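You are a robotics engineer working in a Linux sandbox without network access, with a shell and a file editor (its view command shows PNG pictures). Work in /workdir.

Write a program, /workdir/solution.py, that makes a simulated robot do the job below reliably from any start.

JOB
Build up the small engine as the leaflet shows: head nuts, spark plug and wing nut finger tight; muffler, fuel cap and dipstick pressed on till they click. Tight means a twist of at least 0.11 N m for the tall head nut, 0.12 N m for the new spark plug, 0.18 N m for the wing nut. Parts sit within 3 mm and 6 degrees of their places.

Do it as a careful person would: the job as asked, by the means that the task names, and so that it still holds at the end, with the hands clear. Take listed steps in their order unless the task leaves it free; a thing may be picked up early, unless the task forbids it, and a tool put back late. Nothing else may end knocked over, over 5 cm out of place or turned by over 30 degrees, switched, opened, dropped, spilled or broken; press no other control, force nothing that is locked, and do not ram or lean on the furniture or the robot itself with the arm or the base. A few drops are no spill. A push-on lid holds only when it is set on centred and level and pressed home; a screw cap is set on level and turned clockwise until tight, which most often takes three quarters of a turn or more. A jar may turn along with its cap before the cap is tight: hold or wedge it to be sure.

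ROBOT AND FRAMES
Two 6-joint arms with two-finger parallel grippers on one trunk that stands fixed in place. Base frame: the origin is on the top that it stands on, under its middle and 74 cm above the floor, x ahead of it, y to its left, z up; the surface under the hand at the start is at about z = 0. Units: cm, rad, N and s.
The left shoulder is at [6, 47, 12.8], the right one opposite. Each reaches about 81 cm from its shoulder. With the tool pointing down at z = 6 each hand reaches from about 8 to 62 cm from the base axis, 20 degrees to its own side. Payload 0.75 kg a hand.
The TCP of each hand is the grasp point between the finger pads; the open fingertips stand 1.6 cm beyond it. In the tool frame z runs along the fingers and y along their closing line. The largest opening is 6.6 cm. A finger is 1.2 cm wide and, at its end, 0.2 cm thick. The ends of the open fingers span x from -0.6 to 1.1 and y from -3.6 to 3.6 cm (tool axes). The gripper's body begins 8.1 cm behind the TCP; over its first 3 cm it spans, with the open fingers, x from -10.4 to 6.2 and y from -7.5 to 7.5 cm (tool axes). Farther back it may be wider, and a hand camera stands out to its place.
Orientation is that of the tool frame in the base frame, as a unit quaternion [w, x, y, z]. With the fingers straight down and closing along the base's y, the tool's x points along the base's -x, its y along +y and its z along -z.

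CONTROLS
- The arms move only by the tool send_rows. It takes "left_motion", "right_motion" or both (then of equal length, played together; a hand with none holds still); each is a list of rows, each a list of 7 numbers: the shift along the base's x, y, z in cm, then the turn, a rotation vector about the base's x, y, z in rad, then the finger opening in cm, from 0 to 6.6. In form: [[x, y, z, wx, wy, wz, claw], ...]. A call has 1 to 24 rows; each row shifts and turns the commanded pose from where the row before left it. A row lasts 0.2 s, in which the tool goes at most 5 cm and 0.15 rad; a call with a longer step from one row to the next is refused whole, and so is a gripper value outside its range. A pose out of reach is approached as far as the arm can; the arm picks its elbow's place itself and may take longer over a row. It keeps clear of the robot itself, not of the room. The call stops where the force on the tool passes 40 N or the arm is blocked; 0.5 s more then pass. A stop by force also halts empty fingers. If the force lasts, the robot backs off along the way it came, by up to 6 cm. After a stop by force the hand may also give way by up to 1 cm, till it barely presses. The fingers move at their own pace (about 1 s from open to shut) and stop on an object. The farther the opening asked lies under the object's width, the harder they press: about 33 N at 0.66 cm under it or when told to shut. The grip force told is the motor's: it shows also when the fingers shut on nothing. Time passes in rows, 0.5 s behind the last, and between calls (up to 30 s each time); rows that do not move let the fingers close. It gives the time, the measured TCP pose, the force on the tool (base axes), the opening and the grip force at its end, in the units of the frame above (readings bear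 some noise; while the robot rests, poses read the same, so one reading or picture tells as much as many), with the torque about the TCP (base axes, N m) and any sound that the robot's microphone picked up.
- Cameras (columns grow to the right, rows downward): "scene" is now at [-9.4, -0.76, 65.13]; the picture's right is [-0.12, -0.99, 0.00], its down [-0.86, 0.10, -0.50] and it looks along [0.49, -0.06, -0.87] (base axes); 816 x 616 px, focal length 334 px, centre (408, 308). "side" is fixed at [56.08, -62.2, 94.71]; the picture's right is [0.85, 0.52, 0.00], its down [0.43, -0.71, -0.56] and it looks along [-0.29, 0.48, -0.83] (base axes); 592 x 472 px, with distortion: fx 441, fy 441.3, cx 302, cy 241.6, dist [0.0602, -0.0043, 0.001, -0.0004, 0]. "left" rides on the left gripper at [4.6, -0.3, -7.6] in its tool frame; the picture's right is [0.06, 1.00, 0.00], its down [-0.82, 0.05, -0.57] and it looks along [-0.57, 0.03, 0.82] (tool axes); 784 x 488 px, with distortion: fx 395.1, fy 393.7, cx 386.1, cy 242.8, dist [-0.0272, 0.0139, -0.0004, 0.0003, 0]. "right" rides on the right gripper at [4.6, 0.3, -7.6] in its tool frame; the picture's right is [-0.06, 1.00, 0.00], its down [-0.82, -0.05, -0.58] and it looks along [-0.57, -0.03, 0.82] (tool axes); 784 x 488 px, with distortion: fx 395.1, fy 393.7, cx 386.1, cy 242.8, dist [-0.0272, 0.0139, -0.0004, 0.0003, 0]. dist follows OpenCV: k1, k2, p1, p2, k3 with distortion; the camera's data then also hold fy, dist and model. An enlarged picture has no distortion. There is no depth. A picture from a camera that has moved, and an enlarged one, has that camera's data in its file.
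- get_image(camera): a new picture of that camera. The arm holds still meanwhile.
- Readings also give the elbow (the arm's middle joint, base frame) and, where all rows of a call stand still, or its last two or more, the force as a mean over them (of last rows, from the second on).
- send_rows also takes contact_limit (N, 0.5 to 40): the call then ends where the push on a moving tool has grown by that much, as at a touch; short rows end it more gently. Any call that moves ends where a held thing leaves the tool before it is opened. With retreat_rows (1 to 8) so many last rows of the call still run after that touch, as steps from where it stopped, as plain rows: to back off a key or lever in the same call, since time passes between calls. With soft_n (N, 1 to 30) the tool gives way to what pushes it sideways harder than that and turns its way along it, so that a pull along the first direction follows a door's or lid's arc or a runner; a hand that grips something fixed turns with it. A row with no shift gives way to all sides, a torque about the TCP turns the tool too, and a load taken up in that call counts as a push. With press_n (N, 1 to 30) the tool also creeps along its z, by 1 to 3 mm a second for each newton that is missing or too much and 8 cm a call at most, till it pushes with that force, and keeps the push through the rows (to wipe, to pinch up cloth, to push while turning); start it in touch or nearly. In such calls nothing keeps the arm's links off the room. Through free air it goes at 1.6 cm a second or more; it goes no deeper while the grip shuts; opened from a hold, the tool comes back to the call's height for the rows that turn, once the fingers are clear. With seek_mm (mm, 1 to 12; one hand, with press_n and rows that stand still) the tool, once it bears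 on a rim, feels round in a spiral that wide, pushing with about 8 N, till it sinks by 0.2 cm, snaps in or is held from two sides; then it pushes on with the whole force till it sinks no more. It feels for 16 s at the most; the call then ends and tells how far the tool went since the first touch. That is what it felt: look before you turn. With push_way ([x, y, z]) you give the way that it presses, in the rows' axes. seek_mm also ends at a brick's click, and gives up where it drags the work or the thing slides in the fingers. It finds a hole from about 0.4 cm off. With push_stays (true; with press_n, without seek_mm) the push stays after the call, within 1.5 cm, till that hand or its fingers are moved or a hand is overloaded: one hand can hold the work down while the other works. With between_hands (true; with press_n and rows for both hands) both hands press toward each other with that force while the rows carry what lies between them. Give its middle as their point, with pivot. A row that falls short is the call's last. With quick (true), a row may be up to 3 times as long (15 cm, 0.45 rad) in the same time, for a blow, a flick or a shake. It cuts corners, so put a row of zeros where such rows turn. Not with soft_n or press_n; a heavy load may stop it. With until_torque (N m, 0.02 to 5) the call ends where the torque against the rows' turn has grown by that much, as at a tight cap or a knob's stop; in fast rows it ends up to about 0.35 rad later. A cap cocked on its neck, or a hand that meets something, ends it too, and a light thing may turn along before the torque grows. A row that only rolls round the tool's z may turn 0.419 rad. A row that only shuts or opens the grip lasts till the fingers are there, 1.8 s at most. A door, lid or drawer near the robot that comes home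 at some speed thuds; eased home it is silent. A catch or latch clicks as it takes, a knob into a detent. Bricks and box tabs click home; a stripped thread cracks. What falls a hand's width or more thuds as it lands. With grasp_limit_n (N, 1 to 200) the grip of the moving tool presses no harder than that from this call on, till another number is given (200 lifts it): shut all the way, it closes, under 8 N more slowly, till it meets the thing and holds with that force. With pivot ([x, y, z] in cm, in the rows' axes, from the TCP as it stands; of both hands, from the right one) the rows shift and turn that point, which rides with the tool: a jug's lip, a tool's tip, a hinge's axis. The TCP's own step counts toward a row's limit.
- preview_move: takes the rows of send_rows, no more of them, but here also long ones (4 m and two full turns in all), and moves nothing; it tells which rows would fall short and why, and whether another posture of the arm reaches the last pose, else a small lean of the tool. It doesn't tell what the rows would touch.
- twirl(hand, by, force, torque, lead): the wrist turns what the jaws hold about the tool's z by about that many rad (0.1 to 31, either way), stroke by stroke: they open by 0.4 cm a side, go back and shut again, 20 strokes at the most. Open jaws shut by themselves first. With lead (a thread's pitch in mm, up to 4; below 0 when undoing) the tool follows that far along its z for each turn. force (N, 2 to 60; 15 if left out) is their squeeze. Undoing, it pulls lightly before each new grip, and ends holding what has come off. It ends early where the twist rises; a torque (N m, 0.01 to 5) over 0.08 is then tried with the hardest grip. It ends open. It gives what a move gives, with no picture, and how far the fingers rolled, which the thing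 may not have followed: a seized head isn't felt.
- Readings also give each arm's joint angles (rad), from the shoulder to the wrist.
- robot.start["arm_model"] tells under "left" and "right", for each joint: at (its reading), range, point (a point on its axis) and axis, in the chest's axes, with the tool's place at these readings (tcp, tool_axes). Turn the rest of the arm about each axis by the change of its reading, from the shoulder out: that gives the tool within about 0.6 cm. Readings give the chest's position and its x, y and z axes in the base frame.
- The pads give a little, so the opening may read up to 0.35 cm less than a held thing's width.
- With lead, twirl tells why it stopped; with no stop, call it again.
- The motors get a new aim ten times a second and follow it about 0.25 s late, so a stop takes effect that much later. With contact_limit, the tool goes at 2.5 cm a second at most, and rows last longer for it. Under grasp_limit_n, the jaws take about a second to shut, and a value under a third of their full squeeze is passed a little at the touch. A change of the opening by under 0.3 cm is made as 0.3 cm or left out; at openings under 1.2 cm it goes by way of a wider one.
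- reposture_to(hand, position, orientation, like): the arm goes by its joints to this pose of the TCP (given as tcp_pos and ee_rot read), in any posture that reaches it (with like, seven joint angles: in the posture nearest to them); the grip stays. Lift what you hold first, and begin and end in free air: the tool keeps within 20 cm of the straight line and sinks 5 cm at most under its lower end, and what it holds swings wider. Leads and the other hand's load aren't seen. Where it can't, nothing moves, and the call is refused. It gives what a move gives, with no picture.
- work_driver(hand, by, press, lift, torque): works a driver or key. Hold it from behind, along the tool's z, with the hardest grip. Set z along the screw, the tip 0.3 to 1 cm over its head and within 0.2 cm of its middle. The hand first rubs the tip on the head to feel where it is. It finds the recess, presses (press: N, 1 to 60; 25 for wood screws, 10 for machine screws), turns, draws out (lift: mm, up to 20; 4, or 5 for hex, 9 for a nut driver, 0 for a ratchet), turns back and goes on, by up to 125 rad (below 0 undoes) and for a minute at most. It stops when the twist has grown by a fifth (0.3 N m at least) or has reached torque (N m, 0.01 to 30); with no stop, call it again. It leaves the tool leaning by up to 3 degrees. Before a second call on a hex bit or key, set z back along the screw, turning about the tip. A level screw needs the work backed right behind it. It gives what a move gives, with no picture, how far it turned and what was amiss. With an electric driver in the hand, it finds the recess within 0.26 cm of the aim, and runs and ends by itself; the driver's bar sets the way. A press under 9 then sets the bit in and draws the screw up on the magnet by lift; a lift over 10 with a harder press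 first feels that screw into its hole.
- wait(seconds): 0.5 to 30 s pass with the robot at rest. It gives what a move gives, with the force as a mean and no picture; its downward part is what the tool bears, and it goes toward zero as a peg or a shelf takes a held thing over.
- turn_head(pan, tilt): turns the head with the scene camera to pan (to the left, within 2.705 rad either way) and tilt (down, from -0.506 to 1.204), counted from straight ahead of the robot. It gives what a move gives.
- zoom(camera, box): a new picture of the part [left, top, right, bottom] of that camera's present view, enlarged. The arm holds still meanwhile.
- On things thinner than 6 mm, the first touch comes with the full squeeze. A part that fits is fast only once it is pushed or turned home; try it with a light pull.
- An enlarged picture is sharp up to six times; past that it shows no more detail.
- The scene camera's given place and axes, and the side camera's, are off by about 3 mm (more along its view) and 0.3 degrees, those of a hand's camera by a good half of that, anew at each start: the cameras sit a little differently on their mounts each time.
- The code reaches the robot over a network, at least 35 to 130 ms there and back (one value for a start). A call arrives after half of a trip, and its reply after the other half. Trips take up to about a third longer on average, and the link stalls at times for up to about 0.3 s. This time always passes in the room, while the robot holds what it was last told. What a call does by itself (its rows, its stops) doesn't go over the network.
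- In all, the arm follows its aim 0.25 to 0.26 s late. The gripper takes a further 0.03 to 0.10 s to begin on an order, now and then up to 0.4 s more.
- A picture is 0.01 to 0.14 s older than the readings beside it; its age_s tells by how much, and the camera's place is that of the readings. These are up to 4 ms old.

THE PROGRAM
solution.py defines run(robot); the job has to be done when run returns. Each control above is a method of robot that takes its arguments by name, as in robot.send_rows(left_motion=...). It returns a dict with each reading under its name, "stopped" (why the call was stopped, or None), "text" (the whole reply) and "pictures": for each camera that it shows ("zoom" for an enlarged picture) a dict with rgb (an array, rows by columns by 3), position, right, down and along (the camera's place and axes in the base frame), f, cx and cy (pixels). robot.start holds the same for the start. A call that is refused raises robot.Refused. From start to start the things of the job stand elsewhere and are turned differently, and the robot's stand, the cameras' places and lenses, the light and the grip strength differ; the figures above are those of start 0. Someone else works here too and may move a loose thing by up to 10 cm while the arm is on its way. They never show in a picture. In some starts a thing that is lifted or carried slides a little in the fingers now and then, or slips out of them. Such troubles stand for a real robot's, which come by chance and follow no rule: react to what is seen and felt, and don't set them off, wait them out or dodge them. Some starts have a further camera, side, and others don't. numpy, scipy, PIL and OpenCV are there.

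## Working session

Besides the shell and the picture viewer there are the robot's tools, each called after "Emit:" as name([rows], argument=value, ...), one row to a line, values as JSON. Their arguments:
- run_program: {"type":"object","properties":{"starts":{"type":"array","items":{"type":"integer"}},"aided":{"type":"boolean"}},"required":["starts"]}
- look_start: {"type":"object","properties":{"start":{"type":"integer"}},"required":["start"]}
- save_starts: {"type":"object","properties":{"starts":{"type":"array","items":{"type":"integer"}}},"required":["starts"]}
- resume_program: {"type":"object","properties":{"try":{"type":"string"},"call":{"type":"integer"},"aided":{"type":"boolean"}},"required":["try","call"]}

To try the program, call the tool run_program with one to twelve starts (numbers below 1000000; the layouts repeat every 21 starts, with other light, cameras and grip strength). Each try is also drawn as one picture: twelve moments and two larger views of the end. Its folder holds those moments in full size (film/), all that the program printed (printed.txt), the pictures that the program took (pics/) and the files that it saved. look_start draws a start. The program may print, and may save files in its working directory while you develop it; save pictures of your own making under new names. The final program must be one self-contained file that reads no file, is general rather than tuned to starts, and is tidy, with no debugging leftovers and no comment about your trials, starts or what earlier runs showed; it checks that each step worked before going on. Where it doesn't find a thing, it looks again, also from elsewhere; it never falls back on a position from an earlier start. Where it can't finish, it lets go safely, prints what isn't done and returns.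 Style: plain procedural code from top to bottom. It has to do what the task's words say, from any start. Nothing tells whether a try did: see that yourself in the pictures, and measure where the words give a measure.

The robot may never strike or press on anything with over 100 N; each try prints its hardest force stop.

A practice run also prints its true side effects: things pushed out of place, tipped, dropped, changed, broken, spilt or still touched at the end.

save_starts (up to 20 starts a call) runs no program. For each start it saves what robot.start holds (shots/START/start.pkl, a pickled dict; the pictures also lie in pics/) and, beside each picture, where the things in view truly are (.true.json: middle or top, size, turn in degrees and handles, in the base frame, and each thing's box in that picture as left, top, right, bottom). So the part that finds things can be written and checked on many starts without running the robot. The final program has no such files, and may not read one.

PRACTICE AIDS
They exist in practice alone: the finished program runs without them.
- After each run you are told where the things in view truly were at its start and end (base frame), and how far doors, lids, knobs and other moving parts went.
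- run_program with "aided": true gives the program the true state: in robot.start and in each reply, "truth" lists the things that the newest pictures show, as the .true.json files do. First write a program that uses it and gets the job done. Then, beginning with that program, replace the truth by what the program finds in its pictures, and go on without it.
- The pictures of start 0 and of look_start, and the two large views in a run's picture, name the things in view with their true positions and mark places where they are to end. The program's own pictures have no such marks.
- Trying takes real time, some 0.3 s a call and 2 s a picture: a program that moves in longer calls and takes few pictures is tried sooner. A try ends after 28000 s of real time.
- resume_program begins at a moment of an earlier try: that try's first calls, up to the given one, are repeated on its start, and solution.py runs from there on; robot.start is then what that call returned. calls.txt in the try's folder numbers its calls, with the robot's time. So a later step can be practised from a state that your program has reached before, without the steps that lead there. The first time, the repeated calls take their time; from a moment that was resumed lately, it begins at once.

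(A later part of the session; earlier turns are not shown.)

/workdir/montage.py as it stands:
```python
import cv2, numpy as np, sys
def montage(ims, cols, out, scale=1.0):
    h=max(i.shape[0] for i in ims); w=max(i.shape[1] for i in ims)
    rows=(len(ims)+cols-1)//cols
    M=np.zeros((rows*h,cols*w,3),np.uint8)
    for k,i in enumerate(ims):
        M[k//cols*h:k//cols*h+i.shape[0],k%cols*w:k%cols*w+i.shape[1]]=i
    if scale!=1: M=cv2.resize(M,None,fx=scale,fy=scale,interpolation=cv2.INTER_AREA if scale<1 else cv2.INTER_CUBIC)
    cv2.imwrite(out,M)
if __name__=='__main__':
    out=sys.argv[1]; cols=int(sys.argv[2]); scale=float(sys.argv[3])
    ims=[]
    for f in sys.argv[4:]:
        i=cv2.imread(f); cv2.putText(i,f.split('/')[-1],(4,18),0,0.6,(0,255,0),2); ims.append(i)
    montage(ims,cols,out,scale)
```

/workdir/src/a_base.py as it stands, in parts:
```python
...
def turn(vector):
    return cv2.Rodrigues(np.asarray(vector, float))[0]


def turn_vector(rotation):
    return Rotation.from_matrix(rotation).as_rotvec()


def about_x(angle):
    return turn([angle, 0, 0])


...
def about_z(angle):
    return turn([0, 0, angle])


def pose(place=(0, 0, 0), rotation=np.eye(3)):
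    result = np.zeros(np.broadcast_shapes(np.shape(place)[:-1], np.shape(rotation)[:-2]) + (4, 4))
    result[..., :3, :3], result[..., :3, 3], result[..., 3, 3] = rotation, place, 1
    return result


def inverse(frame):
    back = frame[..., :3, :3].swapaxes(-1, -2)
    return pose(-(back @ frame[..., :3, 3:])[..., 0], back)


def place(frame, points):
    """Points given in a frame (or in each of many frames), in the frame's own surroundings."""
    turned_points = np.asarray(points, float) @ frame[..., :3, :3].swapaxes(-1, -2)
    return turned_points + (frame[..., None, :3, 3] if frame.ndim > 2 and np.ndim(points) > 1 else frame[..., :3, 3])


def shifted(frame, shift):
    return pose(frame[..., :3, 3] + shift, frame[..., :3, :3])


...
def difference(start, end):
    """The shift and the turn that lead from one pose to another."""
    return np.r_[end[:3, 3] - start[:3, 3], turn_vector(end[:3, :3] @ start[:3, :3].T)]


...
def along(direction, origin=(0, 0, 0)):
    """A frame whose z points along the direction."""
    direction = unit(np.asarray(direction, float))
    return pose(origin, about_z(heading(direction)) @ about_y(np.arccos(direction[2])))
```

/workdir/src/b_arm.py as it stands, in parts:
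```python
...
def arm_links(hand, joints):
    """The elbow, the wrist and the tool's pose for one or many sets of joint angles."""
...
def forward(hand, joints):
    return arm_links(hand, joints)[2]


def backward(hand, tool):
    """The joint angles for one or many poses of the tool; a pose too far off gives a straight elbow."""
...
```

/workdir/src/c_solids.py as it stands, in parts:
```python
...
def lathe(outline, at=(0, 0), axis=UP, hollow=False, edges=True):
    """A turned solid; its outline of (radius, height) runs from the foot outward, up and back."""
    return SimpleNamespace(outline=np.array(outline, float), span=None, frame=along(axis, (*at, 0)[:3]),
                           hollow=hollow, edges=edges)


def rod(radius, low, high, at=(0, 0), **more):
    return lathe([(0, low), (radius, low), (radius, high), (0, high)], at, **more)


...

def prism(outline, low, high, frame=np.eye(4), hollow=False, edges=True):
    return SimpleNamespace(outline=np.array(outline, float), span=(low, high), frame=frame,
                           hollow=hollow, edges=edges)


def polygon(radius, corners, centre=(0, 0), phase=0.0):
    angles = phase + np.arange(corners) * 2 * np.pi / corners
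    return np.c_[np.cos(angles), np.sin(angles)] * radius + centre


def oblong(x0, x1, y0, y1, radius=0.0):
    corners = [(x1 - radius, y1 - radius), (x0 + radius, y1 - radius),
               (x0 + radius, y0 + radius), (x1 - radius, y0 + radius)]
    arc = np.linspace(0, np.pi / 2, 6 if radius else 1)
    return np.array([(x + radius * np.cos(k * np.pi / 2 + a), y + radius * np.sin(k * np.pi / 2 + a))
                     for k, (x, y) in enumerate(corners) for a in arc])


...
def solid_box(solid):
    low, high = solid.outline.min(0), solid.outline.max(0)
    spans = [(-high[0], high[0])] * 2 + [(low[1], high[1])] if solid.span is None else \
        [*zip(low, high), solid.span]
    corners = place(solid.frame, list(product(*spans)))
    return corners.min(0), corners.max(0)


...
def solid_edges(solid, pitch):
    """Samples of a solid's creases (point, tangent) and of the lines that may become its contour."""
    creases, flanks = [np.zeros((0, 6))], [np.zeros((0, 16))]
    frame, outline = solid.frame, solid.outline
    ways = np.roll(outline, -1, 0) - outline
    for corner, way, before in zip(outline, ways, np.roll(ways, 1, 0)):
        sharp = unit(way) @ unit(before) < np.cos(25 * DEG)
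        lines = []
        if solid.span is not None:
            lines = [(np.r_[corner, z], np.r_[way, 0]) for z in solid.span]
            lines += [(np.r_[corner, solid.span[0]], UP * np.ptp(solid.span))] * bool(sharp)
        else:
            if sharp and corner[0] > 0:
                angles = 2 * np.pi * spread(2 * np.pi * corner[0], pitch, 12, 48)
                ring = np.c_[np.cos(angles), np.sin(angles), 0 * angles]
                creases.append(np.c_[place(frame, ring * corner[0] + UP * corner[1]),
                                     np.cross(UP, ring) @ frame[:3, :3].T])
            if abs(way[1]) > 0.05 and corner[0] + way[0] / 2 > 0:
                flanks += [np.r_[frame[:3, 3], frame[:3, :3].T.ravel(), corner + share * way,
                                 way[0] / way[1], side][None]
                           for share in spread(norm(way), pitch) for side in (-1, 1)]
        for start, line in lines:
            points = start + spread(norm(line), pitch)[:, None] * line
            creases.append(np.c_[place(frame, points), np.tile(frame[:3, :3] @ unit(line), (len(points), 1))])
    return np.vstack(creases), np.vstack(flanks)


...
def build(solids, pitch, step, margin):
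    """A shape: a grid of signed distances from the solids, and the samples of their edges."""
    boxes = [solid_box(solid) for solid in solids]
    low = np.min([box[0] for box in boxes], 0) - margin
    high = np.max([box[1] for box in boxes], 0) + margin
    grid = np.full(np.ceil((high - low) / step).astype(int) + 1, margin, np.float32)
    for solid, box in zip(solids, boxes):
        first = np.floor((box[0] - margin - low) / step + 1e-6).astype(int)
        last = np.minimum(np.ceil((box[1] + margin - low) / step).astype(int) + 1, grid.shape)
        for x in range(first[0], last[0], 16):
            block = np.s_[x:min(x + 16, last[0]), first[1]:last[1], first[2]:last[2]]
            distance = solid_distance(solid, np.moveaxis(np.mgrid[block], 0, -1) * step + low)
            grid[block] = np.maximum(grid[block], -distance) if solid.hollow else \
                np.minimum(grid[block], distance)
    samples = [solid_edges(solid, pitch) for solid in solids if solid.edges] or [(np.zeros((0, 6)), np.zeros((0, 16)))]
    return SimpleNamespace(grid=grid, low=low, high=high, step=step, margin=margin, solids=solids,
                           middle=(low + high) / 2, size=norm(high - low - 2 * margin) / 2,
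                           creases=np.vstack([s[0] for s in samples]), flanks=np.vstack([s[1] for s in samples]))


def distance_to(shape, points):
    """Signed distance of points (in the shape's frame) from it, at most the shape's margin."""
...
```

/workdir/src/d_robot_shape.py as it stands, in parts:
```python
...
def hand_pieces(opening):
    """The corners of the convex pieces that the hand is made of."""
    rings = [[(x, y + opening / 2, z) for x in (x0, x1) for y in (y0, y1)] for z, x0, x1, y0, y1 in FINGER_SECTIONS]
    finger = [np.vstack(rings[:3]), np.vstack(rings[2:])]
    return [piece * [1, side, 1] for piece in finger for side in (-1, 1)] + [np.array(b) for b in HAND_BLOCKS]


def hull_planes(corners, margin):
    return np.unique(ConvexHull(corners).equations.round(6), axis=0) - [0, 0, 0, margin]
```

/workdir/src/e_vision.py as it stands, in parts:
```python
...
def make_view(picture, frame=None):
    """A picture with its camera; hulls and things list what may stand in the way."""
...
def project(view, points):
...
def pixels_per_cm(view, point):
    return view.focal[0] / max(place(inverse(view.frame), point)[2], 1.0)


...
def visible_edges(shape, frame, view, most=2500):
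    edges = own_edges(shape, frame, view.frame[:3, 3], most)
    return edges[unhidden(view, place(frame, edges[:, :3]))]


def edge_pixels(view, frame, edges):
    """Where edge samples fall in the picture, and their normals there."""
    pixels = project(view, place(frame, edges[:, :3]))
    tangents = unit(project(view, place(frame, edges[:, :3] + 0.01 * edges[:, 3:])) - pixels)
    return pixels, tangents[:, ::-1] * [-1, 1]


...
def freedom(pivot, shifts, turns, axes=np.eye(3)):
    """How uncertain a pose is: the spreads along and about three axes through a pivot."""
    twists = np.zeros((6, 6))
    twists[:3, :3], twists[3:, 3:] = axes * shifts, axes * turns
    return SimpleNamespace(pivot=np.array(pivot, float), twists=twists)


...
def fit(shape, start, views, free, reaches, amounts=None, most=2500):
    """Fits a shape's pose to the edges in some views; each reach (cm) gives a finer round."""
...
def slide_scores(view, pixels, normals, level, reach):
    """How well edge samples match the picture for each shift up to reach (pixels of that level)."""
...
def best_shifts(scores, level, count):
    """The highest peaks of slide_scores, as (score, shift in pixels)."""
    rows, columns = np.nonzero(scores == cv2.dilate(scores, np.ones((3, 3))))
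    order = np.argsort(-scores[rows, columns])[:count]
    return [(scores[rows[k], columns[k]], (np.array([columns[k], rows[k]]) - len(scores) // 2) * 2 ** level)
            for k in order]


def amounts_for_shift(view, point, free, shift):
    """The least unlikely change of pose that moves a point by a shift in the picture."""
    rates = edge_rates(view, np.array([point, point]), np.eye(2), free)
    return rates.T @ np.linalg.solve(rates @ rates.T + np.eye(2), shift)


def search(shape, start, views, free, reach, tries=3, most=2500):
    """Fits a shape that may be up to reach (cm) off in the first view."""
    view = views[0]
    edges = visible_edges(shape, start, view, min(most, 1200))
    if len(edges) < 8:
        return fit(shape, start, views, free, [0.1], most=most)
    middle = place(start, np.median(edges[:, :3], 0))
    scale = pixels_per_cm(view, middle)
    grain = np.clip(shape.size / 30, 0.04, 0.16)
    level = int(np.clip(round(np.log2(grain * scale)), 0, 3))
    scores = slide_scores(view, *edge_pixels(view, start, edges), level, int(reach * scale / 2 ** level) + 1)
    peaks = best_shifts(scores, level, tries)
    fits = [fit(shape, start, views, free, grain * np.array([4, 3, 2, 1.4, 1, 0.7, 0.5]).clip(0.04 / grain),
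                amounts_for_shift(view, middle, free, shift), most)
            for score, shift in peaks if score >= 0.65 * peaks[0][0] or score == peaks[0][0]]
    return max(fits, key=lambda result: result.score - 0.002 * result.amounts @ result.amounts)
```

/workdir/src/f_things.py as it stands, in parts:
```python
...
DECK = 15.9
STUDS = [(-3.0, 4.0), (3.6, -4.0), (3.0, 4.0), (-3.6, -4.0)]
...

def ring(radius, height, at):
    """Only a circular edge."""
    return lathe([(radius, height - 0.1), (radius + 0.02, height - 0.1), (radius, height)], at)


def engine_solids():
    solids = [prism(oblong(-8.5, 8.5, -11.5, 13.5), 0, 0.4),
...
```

View /workdir/v/a.png

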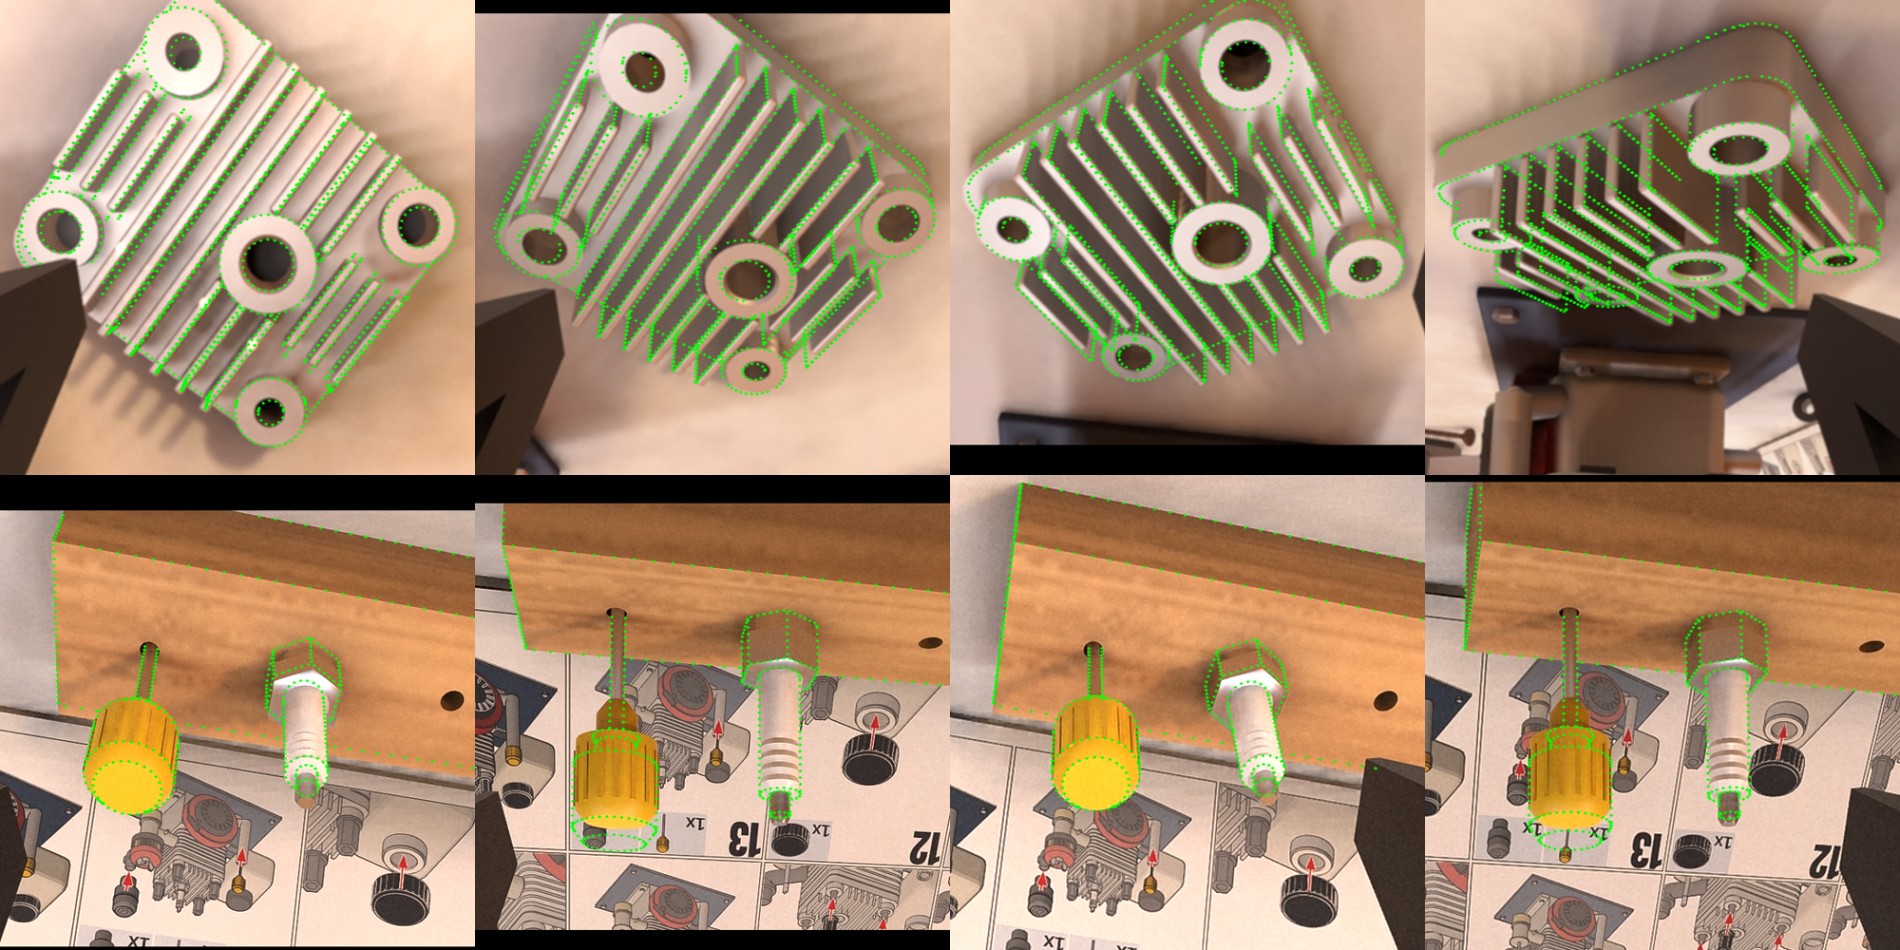

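```bash
cd /workdir; cat >> src/f_things.py <<'EOF'


# ---------------------------------------------------------------- the parts (origin at the foot, z up as fitted)

PLUG_HOLE = (0.0, -1.2)
HEAD_FOOT = DECK + 0.2
BOSS, FINS, FIN_PITCH = 2.0, 3.0, 0.88


def valve_solids(radius):
    return [lathe([(0, 0), (0.2, 0), (0.29, 0.12), (0.29, 5.88), (radius, 6.8), (radius, 7), (0, 7)])]


def gasket_solids():
    holes = [(0.64, stud) for stud in STUDS] + [(2.35, (0, 1.3)), (2.0, (0, -1.4)), (1.27, (-1.6, -2.6)), (1.27, (1.6, -2.6))]
    return [prism(oblong(-4.7, 4.7, -5.2, 5.2, 1.0), 0, 0.2)] + \
        [solid for radius, at in holes for solid in (rod(radius, -1, 1, at, hollow=True, edges=False), ring(radius, 0.2, at, False))]


def head_solids():
    solids = [prism(oblong(-4.7, 4.7, -5.2, 5.2, 1.0), 0, 1.0)]
    for y in FIN_PITCH * np.arange(-5.5, 6):
        spans = [(-1.5, 1.5)] if abs(y) > 3 else [(-4.5, -1.2), (1.2, 4.5)] if y < 0 else [(-4.5, 4.5)]
        solids += [prism(oblong(*span, y - 0.12, y + 0.12), 0.8, FINS) for span in spans]
    for at, inner, outer, top in [*zip(STUDS, (0.62, 0.62, 0.44, 0.44), [1.1] * 4, [BOSS] * 4), (PLUG_HOLE, 0.72, 1.35, FINS)]:
        solids += [rod(inner, -1, 4, at, hollow=True, edges=False), lathe([(inner, 0), (outer, 0), (outer, top), (inner, top)], at)]
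    return solids


def wing_nut_solids():
    wing = np.array([(0.65, 0.1), (1.2, 0.35), (1.8, 1.25), (1.6, 2.0), (0.95, 1.9), (0.65, 0.8)])
    return [lathe([(0.33, 0), (0.75, 0), (0.75, 0.92), (0.33, 0.92)])] + \
        [prism(wing * [side, 1], -0.19, 0.19, pose(rotation=about_x(90 * DEG))) for side in (-1, 1)]


SOLIDS = {
    'engine': engine_solids(),
    'intake valve': valve_solids(1.2),
    'exhaust valve': valve_solids(1.0),
    'dowel sleeve': [lathe([(0.44, 0), (0.5, 0), (0.6, 0.16), (0.6, 1.24), (0.5, 1.4), (0.44, 1.4)])],
    'gasket': gasket_solids(),
    'head': head_solids(),
    'head nut': [rod(1.05, 0, 0.25), prism(polygon(0.866, 6), 0.1, 2.8), rod(0.43, -1, 4, hollow=True, edges=False),
                 ring(0.43, 2.8, (0, 0), False), ring(0.43, 0, (0, 0), False)],
    'spark plug': [lathe([(0, 0), (0.65, 0), (0.65, 1.3), (0, 1.3)]), prism(polygon(1.21, 6), 1.3, 2.8),
                   lathe([(0, 2.7), (0.62, 2.7), (0.6, 6.4), (0.3, 6.4), (0.3, 7.2), (0, 7.2)])],
    'pan': [lathe([(0.32, 0), (2.9, 0), (2.9, 1.3), (2.75, 1.3), (2.75, 0.2), (0.32, 0.2)])],
    'element': [lathe([(1.4, 0), (2.55, 0), (2.55, 3.6), (1.4, 3.6)]), ring(2.53, 0.38, (0, 0), False), ring(2.53, 3.22, (0, 0), False)],
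    'lid': [lathe([(2.7, 0), (2.9, 0), (2.9, 0.9), (2.76, 1.2), (0.34, 1.2), (0.34, 1.0), (2.7, 1.0)])],
    'wing nut': wing_nut_solids(),
    'strainer': [lathe([(0, 0), (1.2, 0), (1.33, 0.25), (1.33, 3.0), (1.7, 3.0), (1.7, 3.2), (1.12, 3.2), (1.12, 0.3), (0, 0.3)])],
    'fuel cap': [lathe([(1.9, 0), (2.3, 0), (2.3, 1.75), (0, 1.75), (0, 1.45), (1.9, 1.45)])],
    'dipstick': [lathe([(0, 0), (0.19, 0), (0.19, 7.0), (0.56, 7.4), (0.56, 8.2), (1.16, 8.2), (1.16, 10.0), (0.87, 10.4), (0, 10.4)])],
    'muffler': [lathe([(0.88, 0), (1.33, 0), (1.33, 1.88), (2.07, 2.68), (2.07, 6.8), (1.55, 7.5), (0, 7.5), (0, 1.8), (0.88, 1.8)])],
    'rack': [prism(oblong(-2.6, 2.6, -7.5, 12.5), 0, 4.1)],
    'stand': [prism(oblong(-3.6, 3.6, y - 0.45, y + 0.45), 0, 1.2) for y in (-2.5, 2.5)] + [prism(oblong(-0.8, 0.8, -2.5, 2.5), 0, 0.6)],
}


@lru_cache(None)
def shape_of(name):
    """The fine shape, for the pictures."""
    size = max(np.ptp(solid_box(solid), axis=0).max() for solid in SOLIDS[name])
    return build(SOLIDS[name], np.clip(size / 40, 0.1, 0.3), np.clip(size / 130, 0.04, 0.15), 0.3)


@lru_cache(None)
def bulk_of(name):
    """The coarse shape, for keeping clear."""
    return build(SOLIDS[name], 0.8, 0.3 if name in ('engine', 'rack') else 0.2, 5.0 if name == 'engine' else 3.0)
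EOF
python - <<'EOF'
s=open('/workdir/src/f_things.py').read()
s=s.replace('''def ring(radius, height, at):
    """Only a circular edge."""
    return lathe([(radius, height - 0.1), (radius + 0.02, height - 0.1), (radius, height)], at)


''','')
s=s.replace(", False))","))").replace("(0, 0), False)","(0, 0))").replace("at, False)","at)").replace(", (0, 0))",")")
open('/workdir/src/f_things.py','w').write(s)
s=open('/workdir/src/c_solids.py').read()
s=s.replace('''def prism(''','''def ring(radius, height, at=(0, 0)):
    """No more than a circular edge."""
    return lathe([(radius, height), (radius + 1e-3, height)], at)


def prism(''',1)
s=s.replace("    for solid, box in zip(solids, boxes):\n","    for solid, box in zip(solids, boxes):\n        if len(solid.outline) < 3:\n            continue\n")
s=s.replace("    ways = np.roll(outline, -1, 0) - outline\n    for corner, way, before in zip(outline, ways, np.roll(ways, 1, 0)):",
"    ways = np.roll(outline, -1, 0) - outline\n    for corner, way, before in zip(outline[len(outline) < 3:], ways, np.roll(ways, 1, 0)):")
open('/workdir/src/c_solids.py','w').write(s)

s=open('/workdir/src/e_vision.py').read()
s=s[:s.index('def search(')]+'''def search(shape, starts, views, free, reach, tries=3, most=2500):
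    """Fits a shape that may be up to reach (cm) off one of some starting poses in the first view."""
    view, peaks = views[0], []
    middle = place(starts[0], shape.middle)
    scale = pixels_per_cm(view, middle)
    grain = np.clip(shape.size / 30, 0.04, 0.16)
    level = int(np.clip(round(np.log2(grain * scale)), 0, 3))
    for start in starts:
        edges = visible_edges(shape, start, view, min(most, 1200))
        if len(edges) >= 8:
            scores = slide_scores(view, *edge_pixels(view, start, edges), level, int(reach * scale / 2 ** level) + 1)
            peaks += [(score, start, amounts_for_shift(view, middle, free, shift))
                      for score, shift in best_shifts(scores, level, tries)]
    peaks = sorted(peaks, key=lambda peak: -peak[0])[:tries] or [(0, starts[0], None)]
    reaches = (grain * np.array([4, 3, 2, 1.4, 1, 0.7, 0.5])).clip(0.04)
    fits = [fit(shape, start, views, free, reaches, amounts, most)
            for score, start, amounts in peaks if score >= min(0.65 * peaks[0][0], peaks[0][0])]
    return max(fits, key=lambda result: result.score - 0.002 * result.amounts @ result.amounts)
'''
open('/workdir/src/e_vision.py','w').write(s)
EOF
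cat >> src/d_robot_shape.py <<'EOF'


def skin(corners, pitch):
    """Points all over a convex piece."""
    points = [corners]
    for triangle in corners[ConvexHull(corners).simplices]:
        count = int(np.ceil(norm(triangle - np.roll(triangle, 1, 0), axis=1).max() / pitch))
        points.append([(i, j, count - i - j) for i in range(count + 1) for j in range(count + 1 - i)] @ triangle / count)
    points = np.vstack(points)
    return np.vstack([corners, points[np.unique(np.round(points / pitch), axis=0, return_index=True)[1]]])


@lru_cache(None)
def shut_hand():
    """Balls (x, y, z, radius) that cover the shut hand, and the side to which each moves as it opens."""
    pieces = zip(hand_pieces(0), [0.4] * 4 + [1.1] * 2 + [2.2] * 4, [0] * 4 + [0.3] * 2 + [1.0] * 4, [-1, 1] * 3 + [0] * 4)
    return np.vstack([np.c_[points, np.tile([radius, side], (len(points), 1))]
                      for piece, pitch, radius, side in pieces for points in [skin(piece, pitch)]])


def hand_balls(opening):
    balls = shut_hand()
    return balls[:, :4] + np.outer(balls[:, 4], [0, opening / 2, 0, 0])


def link_corners(start, end, half):
    """A box round one of the arm's links."""
    return place(along(end - start, start), list(product((-half, half), (-half, half), (-half, norm(end - start) + half))))
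EOF
python - <<'EOF'
s=open('/workdir/src/d_robot_shape.py').read()
s=s.replace("finger = [np.vstack(rings[:3]), np.vstack(rings[2:])]","finger = [np.vstack(rings[:2]), np.vstack(rings[1:3]), np.vstack(rings[2:])]")
s=s.replace("[0.4] * 4 + [1.1] * 2 + [2.2] * 4, [0] * 4 + [0.3] * 2 + [1.0] * 4, [-1, 1] * 3 + [0] * 4)","np.repeat([0.35, 0.6, 1.2, 2.2, 2.2], 2), np.repeat([0, 0, 0.3, 1, 1], 2),\n                 [-1, 1] * 3 + [0] * 4)")
open('/workdir/src/d_robot_shape.py','w').write(s)
EOF
python - <<'EOF'
from dev import *
print(shut_hand().shape)
for n in SOLIDS:
    t=time.time(); s=shape_of(n); b=bulk_of(n); print(n,s.grid.size//1000,b.grid.size//1000,len(s.creases),len(s.flanks),len(b.creases),round(time.time()-t,2))
EOF
grep -n "ring(" src/f_things.py
```

```text
(825, 5)
engine 3141 1182 1718 374 995 0.45
intake valve 464 122 122 84 60 0.03
exhaust valve 357 110 108 84 60 0.02
dowel sleeve 107 52 194 58 72 0.01
gasket 595 265 498 0 222 0.1
head 1243 362 2264 176 920 0.22
head nut 671 98 356 4 78 0.04
spark plug 1041 123 385 104 108 0.04
pan 925 136 220 36 114 0.04
element 2198 159 288 112 104 0.09
lid 883 133 270 32 134 0.04
wing nut 377 78 376 36 82 0.02
strainer 979 108 336 124 86 0.05
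fuel cap 1029 116 192 56 66 0.04
dipstick 200 153 129 82 84 0.02
muffler 1001 186 292 106 92 0.06
rack 183 120 284 0 144 0.01
stand 574 151 576 0 124 0.03
21:                         (x, y), hollow=True, edges=False), ring(radius, DECK, (x, y))]
23:        solids += [rod(0.6, DECK - 0.7, 17, stud, hollow=True, edges=False), ring(0.6, DECK, stud)]
57:        [solid for radius, at in holes for solid in (rod(radius, -1, 1, at, hollow=True, edges=False), ring(radius, 0.2, at))]
84:                 ring(0.43, 2.8), ring(0.43, 0)],
88:    'element': [lathe([(1.4, 0), (2.55, 0), (2.55, 3.6), (1.4, 3.6)]), ring(2.53, 0.38), ring(2.53, 3.22)],
```

```bash
cd /workdir; sed -i 's|np.clip(size / 130, 0.04, 0.15)|np.clip(size / 100, 0.05, 0.15)|' src/f_things.py
cat > src/g_world.py <<'EOF'


# ---------------------------------------------------------------- what is known of the robot and the room

world = SimpleNamespace()
FIRST_ERROR = {'scene': 4, 'left': 10, 'right': 22}
ERROR_SPREADS = np.r_[1e3, 1e3, 0.1, 1.0,  # the engine's place and turn
                      0.3, 0.3, 0.5, [0.3 * DEG] * 3,  # the scene camera
                      ([0.025] * 6 + [0.15] * 3 + [0.2 * DEG] * 3) * 2]  # each arm's joints and camera


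class Trouble(Exception):
    """Something didn't go as planned."""


def ask(control, **arguments):
    reply = getattr(world.robot, control)(**arguments)
    if 'time_s' in reply:
        world.reading = reply
    return reply


def read_tool(hand):
    return pose(world.reading[hand + '_tcp_pos'], Rotation.from_quat(np.roll(world.reading[hand + '_ee_rot'], -1)).as_matrix())


def joint_errors(hand):
    return world.errors[FIRST_ERROR[hand]:][:6]


def joints_now(hand):
    return backward(hand, read_tool(hand)) + joint_errors(hand)


def tool_now(hand):
    return forward(hand, joints_now(hand))


def width_now(hand):
    return world.reading[hand + '_gripper_width']


def engine_pose(errors):
    return pose(errors[:3], about_z(errors[3]))


def camera_pose(camera, read, errors):
    """Where a camera truly is when its pose reads so."""
    errors = errors[FIRST_ERROR[camera]:]
    if camera in HANDS:
        mount = world.arms[camera].mount
        read, errors = forward(camera, backward(camera, read @ inverse(mount)) + errors[:6]) @ mount, errors[6:]
    return read @ pose(errors[:3], turn(errors[3:6]))


def sighting_misfit(sighting, errors):
    expected = inverse(camera_pose(sighting.camera, sighting.read, errors)) @ engine_pose(errors)
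    change = inverse(sighting.seen) @ expected
    return sighting.weight @ np.r_[place(change, UP * DECK) - UP * DECK, turn_vector(change[:3, :3])]


def calibrate():
    """Finds the errors of the readings that best explain all sightings of the engine."""
    for _ in range(2):
        normal, pull = np.diag(ERROR_SPREADS ** -2), -world.errors / ERROR_SPREADS ** 2
        for sighting in world.sightings:
            first = FIRST_ERROR[sighting.camera]
            used = np.r_[:4, first:first + (12 if sighting.camera in HANDS else 6)]
            misfit = sighting_misfit(sighting, world.errors)
            if sighting.rates is None or len(world.sightings) < 12:
                sighting.rates = np.array([(sighting_misfit(sighting, world.errors + 1e-5 * step) - misfit) / 1e-5
                                           for step in np.eye(len(pull))[used]])
            trust = 1 / (1 + sighting.settled * (misfit @ misfit) / 30)
            normal[np.ix_(used, used)] += trust * sighting.rates @ sighting.rates.T
            pull[used] -= trust * sighting.rates @ misfit
        world.errors = world.errors + np.linalg.solve(normal, pull)
    world.engine = engine_pose(world.errors)


def things(without=()):
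    """The name and pose of everything that stands about or is held."""
    found = [('engine', world.engine)] + world.furniture
    for part in world.parts:
        if part.frame is not None and not any(part is other for other in without):
            found.append((part.name, tool_now(part.hand) @ part.in_hand if part.hand else part.frame))
    return found


def look(camera, at=None, half=12.0):
    """A new view, enlarged round a point if one is given."""
    if at is None:
        picture = ask('get_image', camera=camera)['pictures'][camera]
    else:
        whole = world.whole_scene
        size = whole.size / np.clip(whole.size[1] / (2 * half * pixels_per_cm(whole, at)), 1.2, 6)
        corner = np.clip(project(whole, at) - size / 2, 0, whole.size - size)
        picture = ask('zoom', camera=camera, box=[int(v) for v in (*corner, *(corner + size))])['pictures']['zoom']
    view = make_view(picture)
    view.camera, view.read = camera, view.frame
    view.frame = camera_pose(camera, view.read, world.errors)
    for hand in HANDS:
        elbow, wrist, tool = arm_links(hand, joints_now(hand))
        pieces = [place(tool, piece) for piece in hand_pieces(width_now(hand))]
        view.hulls += [hull_planes(piece, 0.12) for piece in pieces[:6]] if hand == camera else \
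            [hull_planes(piece, 0.3) for piece in pieces + [link_corners(elbow, wrist, 3.2), link_corners(SHOULDER[hand], elbow, 4.5)]]
    return view


def hide_behind(views, without=(), engine=True):
    """Tells the views which things may stand in the way of the one sought."""
    for view in views:
        view.things = [(bulk_of(name), frame) for name, frame in things(without)[not engine:]]
    return views


def sight_engine(view, reach=0.25):
    """Fits the engine in a view, learns from it, and gives the engine's pose as that view shows it."""
    hide_behind([view], engine=False)
    shifts, turns = np.array([reach] * 3) * 0.6, np.array([reach] * 3) * (0.025 if view.camera in HANDS else 0.008)
    free = freedom(place(world.engine, UP * DECK), shifts, turns, world.engine[:3, :3])
    result = search(shape_of('engine'), [world.engine], [view], free, reach) if reach > 0.5 else \
        fit(shape_of('engine'), world.engine, [view], free, [0.25, 0.2, 0.15, 0.1, 0.07, 0.05])
    if result.score < 0.38 or result.count < 120:
        return None
    spread = np.diag(np.r_[shifts, turns])
    doubt = spread @ np.linalg.inv(result.information - 0.999 * np.eye(6)) @ spread + np.diag([0.02] * 3 + [0.1 * DEG] * 3) ** 2
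    seen = inverse(view.frame) @ result.frame
    world.sightings.append(SimpleNamespace(camera=view.camera, read=view.read, seen=seen, rates=None, settled=reach <= 0.5,
                                           weight=np.linalg.cholesky(np.linalg.inv(doubt)).T))
    calibrate()
    view.frame = camera_pose(view.camera, view.read, world.errors)
    return view.frame @ seen
EOF
cat > src/h_motion.py <<'EOF'


# ---------------------------------------------------------------- keeping clear

JOINT_LOW = np.array([-2.9, -1.6, 0.42, -2.6, 0.22, -3.0])
JOINT_HIGH = np.array([2.9, 1.15, 3.02, 2.6, 2.14, 3.0])
POSTS = [((0, 0), 2.6, 70), ((0, 0), 5.5, 5)] + \
    [(SHOULDER[hand][:2], radius, top) for hand in HANDS for radius, top in ((10.2, 2.2), (7.0, 17))]
FAR = 5.0


def in_range(joints):
    return ((joints > JOINT_LOW) & (joints < JOINT_HIGH)).all(-1)


def room_around(centres, radii, obstacles, floor=True):
    """The least distance of each set of balls (sets, balls, 3) from the table, the robot's posts and the obstacles."""
    x, y, z = np.moveaxis(centres, -1, 0)
    room = np.minimum(z if floor else FAR, FAR) + 0 * z
    low, high = centres.min((0, 1)), centres.max((0, 1))
    for (px, py), radius, top in POSTS:
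        if (low[:2] - radius - FAR < (px, py)).all() and (high[:2] + radius + FAR > (px, py)).all():
            room = np.minimum(room, np.maximum(np.hypot(x - px, y - py) - radius, z - top))
    for name, frame in obstacles:
        bulk = bulk_of(name)
        corners = place(frame, list(product(*zip(bulk.low, bulk.high))))
        first, last = corners.min(0), corners.max(0)
        if (first < high).all() and (last > low).all():
            near = (z < last[2]) & (x > first[0]) & (x < last[0]) & (y > first[1]) & (y < last[1])
            distance = distance_to(bulk, place(inverse(frame), centres[near]))
            room[near] = np.minimum(room[near], np.where(distance < bulk.margin - 1e-3, distance, FAR))
    return (room - radii).min(1)


def arm_room(hand, joints, opening, obstacles):
    """How far the hand and the forearm stay from the obstacles in each of some postures."""
    elbow, wrist, tool = arm_links(hand, joints)
    balls = hand_balls(opening)
    forearm = wrist[:, None] + (elbow - wrist)[:, None] * np.linspace(0, 0.6, 6)[:, None]
    return np.minimum(room_around(place(tool, balls[:, :3]), balls[:, 3], obstacles), room_around(forearm, 3.5, obstacles) * 2)


def part_room(name, frames, obstacles, floor=True):
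    points = bulk_of(name).creases[:, :3]
    return room_around(place(frames, points[::1 + len(points) // 150]), 0.0, obstacles, floor)


def held_by(hand):
    return next((part for part in world.parts if part.hand == hand), None)


def path_room(hand, path):
    part = held_by(hand)
    obstacles = things([part])
    room = arm_room(hand, path, world.arms[hand].opening if part is None else width_now(hand), obstacles)
    return room if part is None else np.minimum(room, part_room(part.name, forward(hand, path) @ part.in_hand, obstacles))


# ---------------------------------------------------------------- moving

def dead_band(hand, joints):
    """The middle and half width of the band by which each joint trails its aim, from weight and friction."""
    elbow, wrist, tool = arm_links(hand, joints)
    outward = np.array([np.cos(joints[0]), np.sin(joints[0]), 0])
    elbow, wrist, tip = (np.array([elbow, wrist, tool[:3, 3]]) - SHOULDER[hand]) @ outward
    shoulder_load, elbow_load = 0.081 * elbow + 0.084 * wrist + 0.03 * tip, 0.084 * wrist + 0.03 * tip - 0.114 * elbow
    return (1e-3 * np.array([0, -2.7 * shoulder_load, -3.2 * elbow_load, 0, -0.5, 0]),
            1e-3 * np.array([4.5, max(2.0 * abs(shoulder_load), 4), 2.1 * abs(elbow_load), 3.3, 1.5, 3.5]))


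def aim_for(hand, joints, ways=0):
    middle, half = dead_band(hand, joints)
    return joints - joint_errors(hand) + middle + ways * half + world.arms[hand].bias


def retake(hand):
    """Sets the aim, which is unknown after a stop, to where the arm stands."""
    arm = world.arms[hand]
    arm.aim = aim_for(hand, joints_now(hand))
    target = forward(hand, arm.aim)
    ask('reposture_to', hand=hand, position=target[:3, 3].tolist(), like=world.reading[hand + '_joint angles'],
        orientation=np.roll(Rotation.from_matrix(target[:3, :3]).as_quat(), 1).tolist())


def rows_through(hand, aims, opening):
    """Rows that lead the aim through these joint angles, each with the aim at its end."""
    rows, last = [], world.arms[hand].aim
    for aim in aims:
        step = difference(forward(hand, last), forward(hand, aim))
        count = int(max(norm(step[:3]) / 4.7, norm(step[3:]) / 0.143)) + 1
        ends = np.linspace(last, aim, count + 1)
        tools = forward(hand, ends)
        rows += [([*difference(a, b).tolist(), float(opening)], end) for a, b, end in zip(tools, tools[1:], ends[1:])]
        last = aim
    return rows


def play(hand, path, free=True, **limits):
    """Moves through true joint angles, a row each, leading every joint by its friction; tells if it got through."""
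    arm = world.arms[hand]
    anchor, ways, aims = joints_now(hand), np.zeros(6), []
    for joints in path:
        moving = np.abs(joints - anchor) > 7e-4
        ways, anchor = np.where(moving, np.sign(joints - anchor), ways), np.where(moving, joints, anchor)
        aims.append(aim_for(hand, joints, ways))
    rows = rows_through(hand, aims, arm.opening)
    for first in range(0, len(rows), 24):
        batch = rows[first:first + 24]
        reply = ask('send_rows', **{hand + '_motion': [row for row, _ in batch]}, **limits)
        arm.aim = batch[-1][1]
        if reply['stopped'] or any('out of reach' in key for key in reply):
            retake(hand)
            return False
    if free:
        lag = np.clip(path[-1] - joints_now(hand), -0.04, 0.04)
        arm.bias = np.clip(arm.bias + lag * np.clip(np.abs(lag) * 100, 0.3, 0.9), -0.06, 0.06)
    return True


def set_fingers(hand, opening, **limits):
    world.arms[hand].opening = float(np.clip(opening, 0, 6.6))
    ask('send_rows', **{hand + '_motion': [[0.0] * 6 + [world.arms[hand].opening]] * 2}, **limits)


def line(start, end, count):
    step = difference(start, end)
    return np.array([pose(start[:3, 3] + share * step[:3], turn(share * step[3:]) @ start[:3, :3])
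                     for share in np.arange(1, count + 1) / count])


def glide(hand, target, pace=1.0, free=True, **limits):
    """Moves the tool along a straight line, by so many cm a row."""
    start = tool_now(hand)
    step = difference(start, target)
    path = backward(hand, line(start, target, int(max(norm(step[:3]), 15 * norm(step[3:])) / pace) + 1))
    if np.abs(np.diff(np.vstack([joints_now(hand), path]), axis=0)).max() > 0.6:
        raise Trouble('the wrist is at its limit')
    return play(hand, path, free, **limits)


def settle(hand, target, tolerance=0.05, point=(0, 0, 0)):
    """Corrects the pose till a point of the tool is within tolerance of its place."""
    for _ in range(7):
        now = tool_now(hand)
        if norm(place(now, point) - place(target, point)) < tolerance and norm(difference(now, target)[3:]) < 0.012:
            break
        if not glide(hand, target):
            raise Trouble('the arm was held up')


def raised(hand, joints, height):
    """The posture with the hand that much higher, and drawn in as far as the reach asks."""
    _, wrist, tool = arm_links(hand, joints)
    offset = wrist + UP * height - SHOULDER[hand]
    widest = np.sqrt(max(max(57.0, norm(wrist - SHOULDER[hand])) ** 2 - offset[2] ** 2, 1))
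    offset[:2] *= min(1, widest / norm(offset[:2]))
    return np.clip(backward(hand, shifted(tool, offset + SHOULDER[hand] - wrist)), JOINT_LOW, JOINT_HIGH) if height else joints


def rows_along(hand, corners):
    """Postures, a row each, along a path with corners; slow near its ends and corners."""
    path = []
    for start, end in zip(corners, corners[1:]):
        tools = forward(hand, np.linspace(start, end, 7))
        steps = np.array([difference(a, b) for a, b in zip(tools, tools[1:])])
        count = int(6 * max(norm(steps[:, :3], axis=1).max() / 3.6, norm(steps[:, 3:], axis=1).max() / 0.115)) + 2
        speeds = np.r_[0.5, np.ones(count - 2), 0.4]
        path += list(start + (np.cumsum(speeds) / speeds.sum())[:, None] * (end - start)) * bool(np.abs(end - start).max() > 1e-6)
    return np.array(path or corners[-1:])


def travel(hand, goal):
    """Goes to a posture by the lowest way that keeps clear of everything."""
    start, best = joints_now(hand), (-np.inf, None)
    ends = np.array([start, goal])
    end_rooms = path_room(hand, ends)
    for up, down in sorted(product((0, 4, 9, 15, 22, 30), repeat=2), key=sum):
        path = rows_along(hand, [start, raised(hand, start, up), raised(hand, goal, down), goal])
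        dense = np.vstack([path, (path + np.vstack([start, path[:-1]])) / 2])
        from_ends = norm(forward(hand, dense)[:, None, :3, 3] - forward(hand, ends)[:, :3, 3], axis=-1)
        spare = (path_room(hand, dense) - np.minimum(end_rooms - 0.2 + 0.2 * from_ends, 1.8).min(1)).min()
        best = max(best, (spare, path), key=lambda way: way[0])
        if spare >= 0:
            break
    if best[0] < -0.8:
        raise Trouble('there is no free way')
    if not play(hand, best[1]):
        raise Trouble('the arm was held up')


def rest_posture(hand):
    side = np.sign(SHOULDER[hand][1])
    return np.array([0.35 * side, -0.75, 1.95, 0, 1.85, 0])


def park(hand):
    if np.abs(joints_now(hand) - rest_posture(hand)).max() > 0.1:
        travel(hand, rest_posture(hand))
EOF
python - <<'EOF'
from dev import *
for h in HANDS: print([x.round(1) for x in arm_links(h,rest_posture(h))])
EOF
```

```text
[array([-9.1, 41.5, 38.8]), array([17.1, 51.1, 49.7]), array([[-0.9, -0.3,  0.1, 18.9],
       [-0.3,  0.9,  0. , 51.7],
       [-0.1,  0. , -1. , 29.8],
       [ 0. ,  0. ,  0. ,  1. ]])]
[array([ -9.1, -41.5,  38.8]), array([ 17.1, -51.1,  49.7]), array([[ -0.9,   0.3,   0.1,  18.9],
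       [  0.3,   0.9,  -0. , -51.7],
       [ -0.1,   0. ,  -1. ,  29.8],
       [  0. ,   0. ,   0. ,   1. ]])]
```

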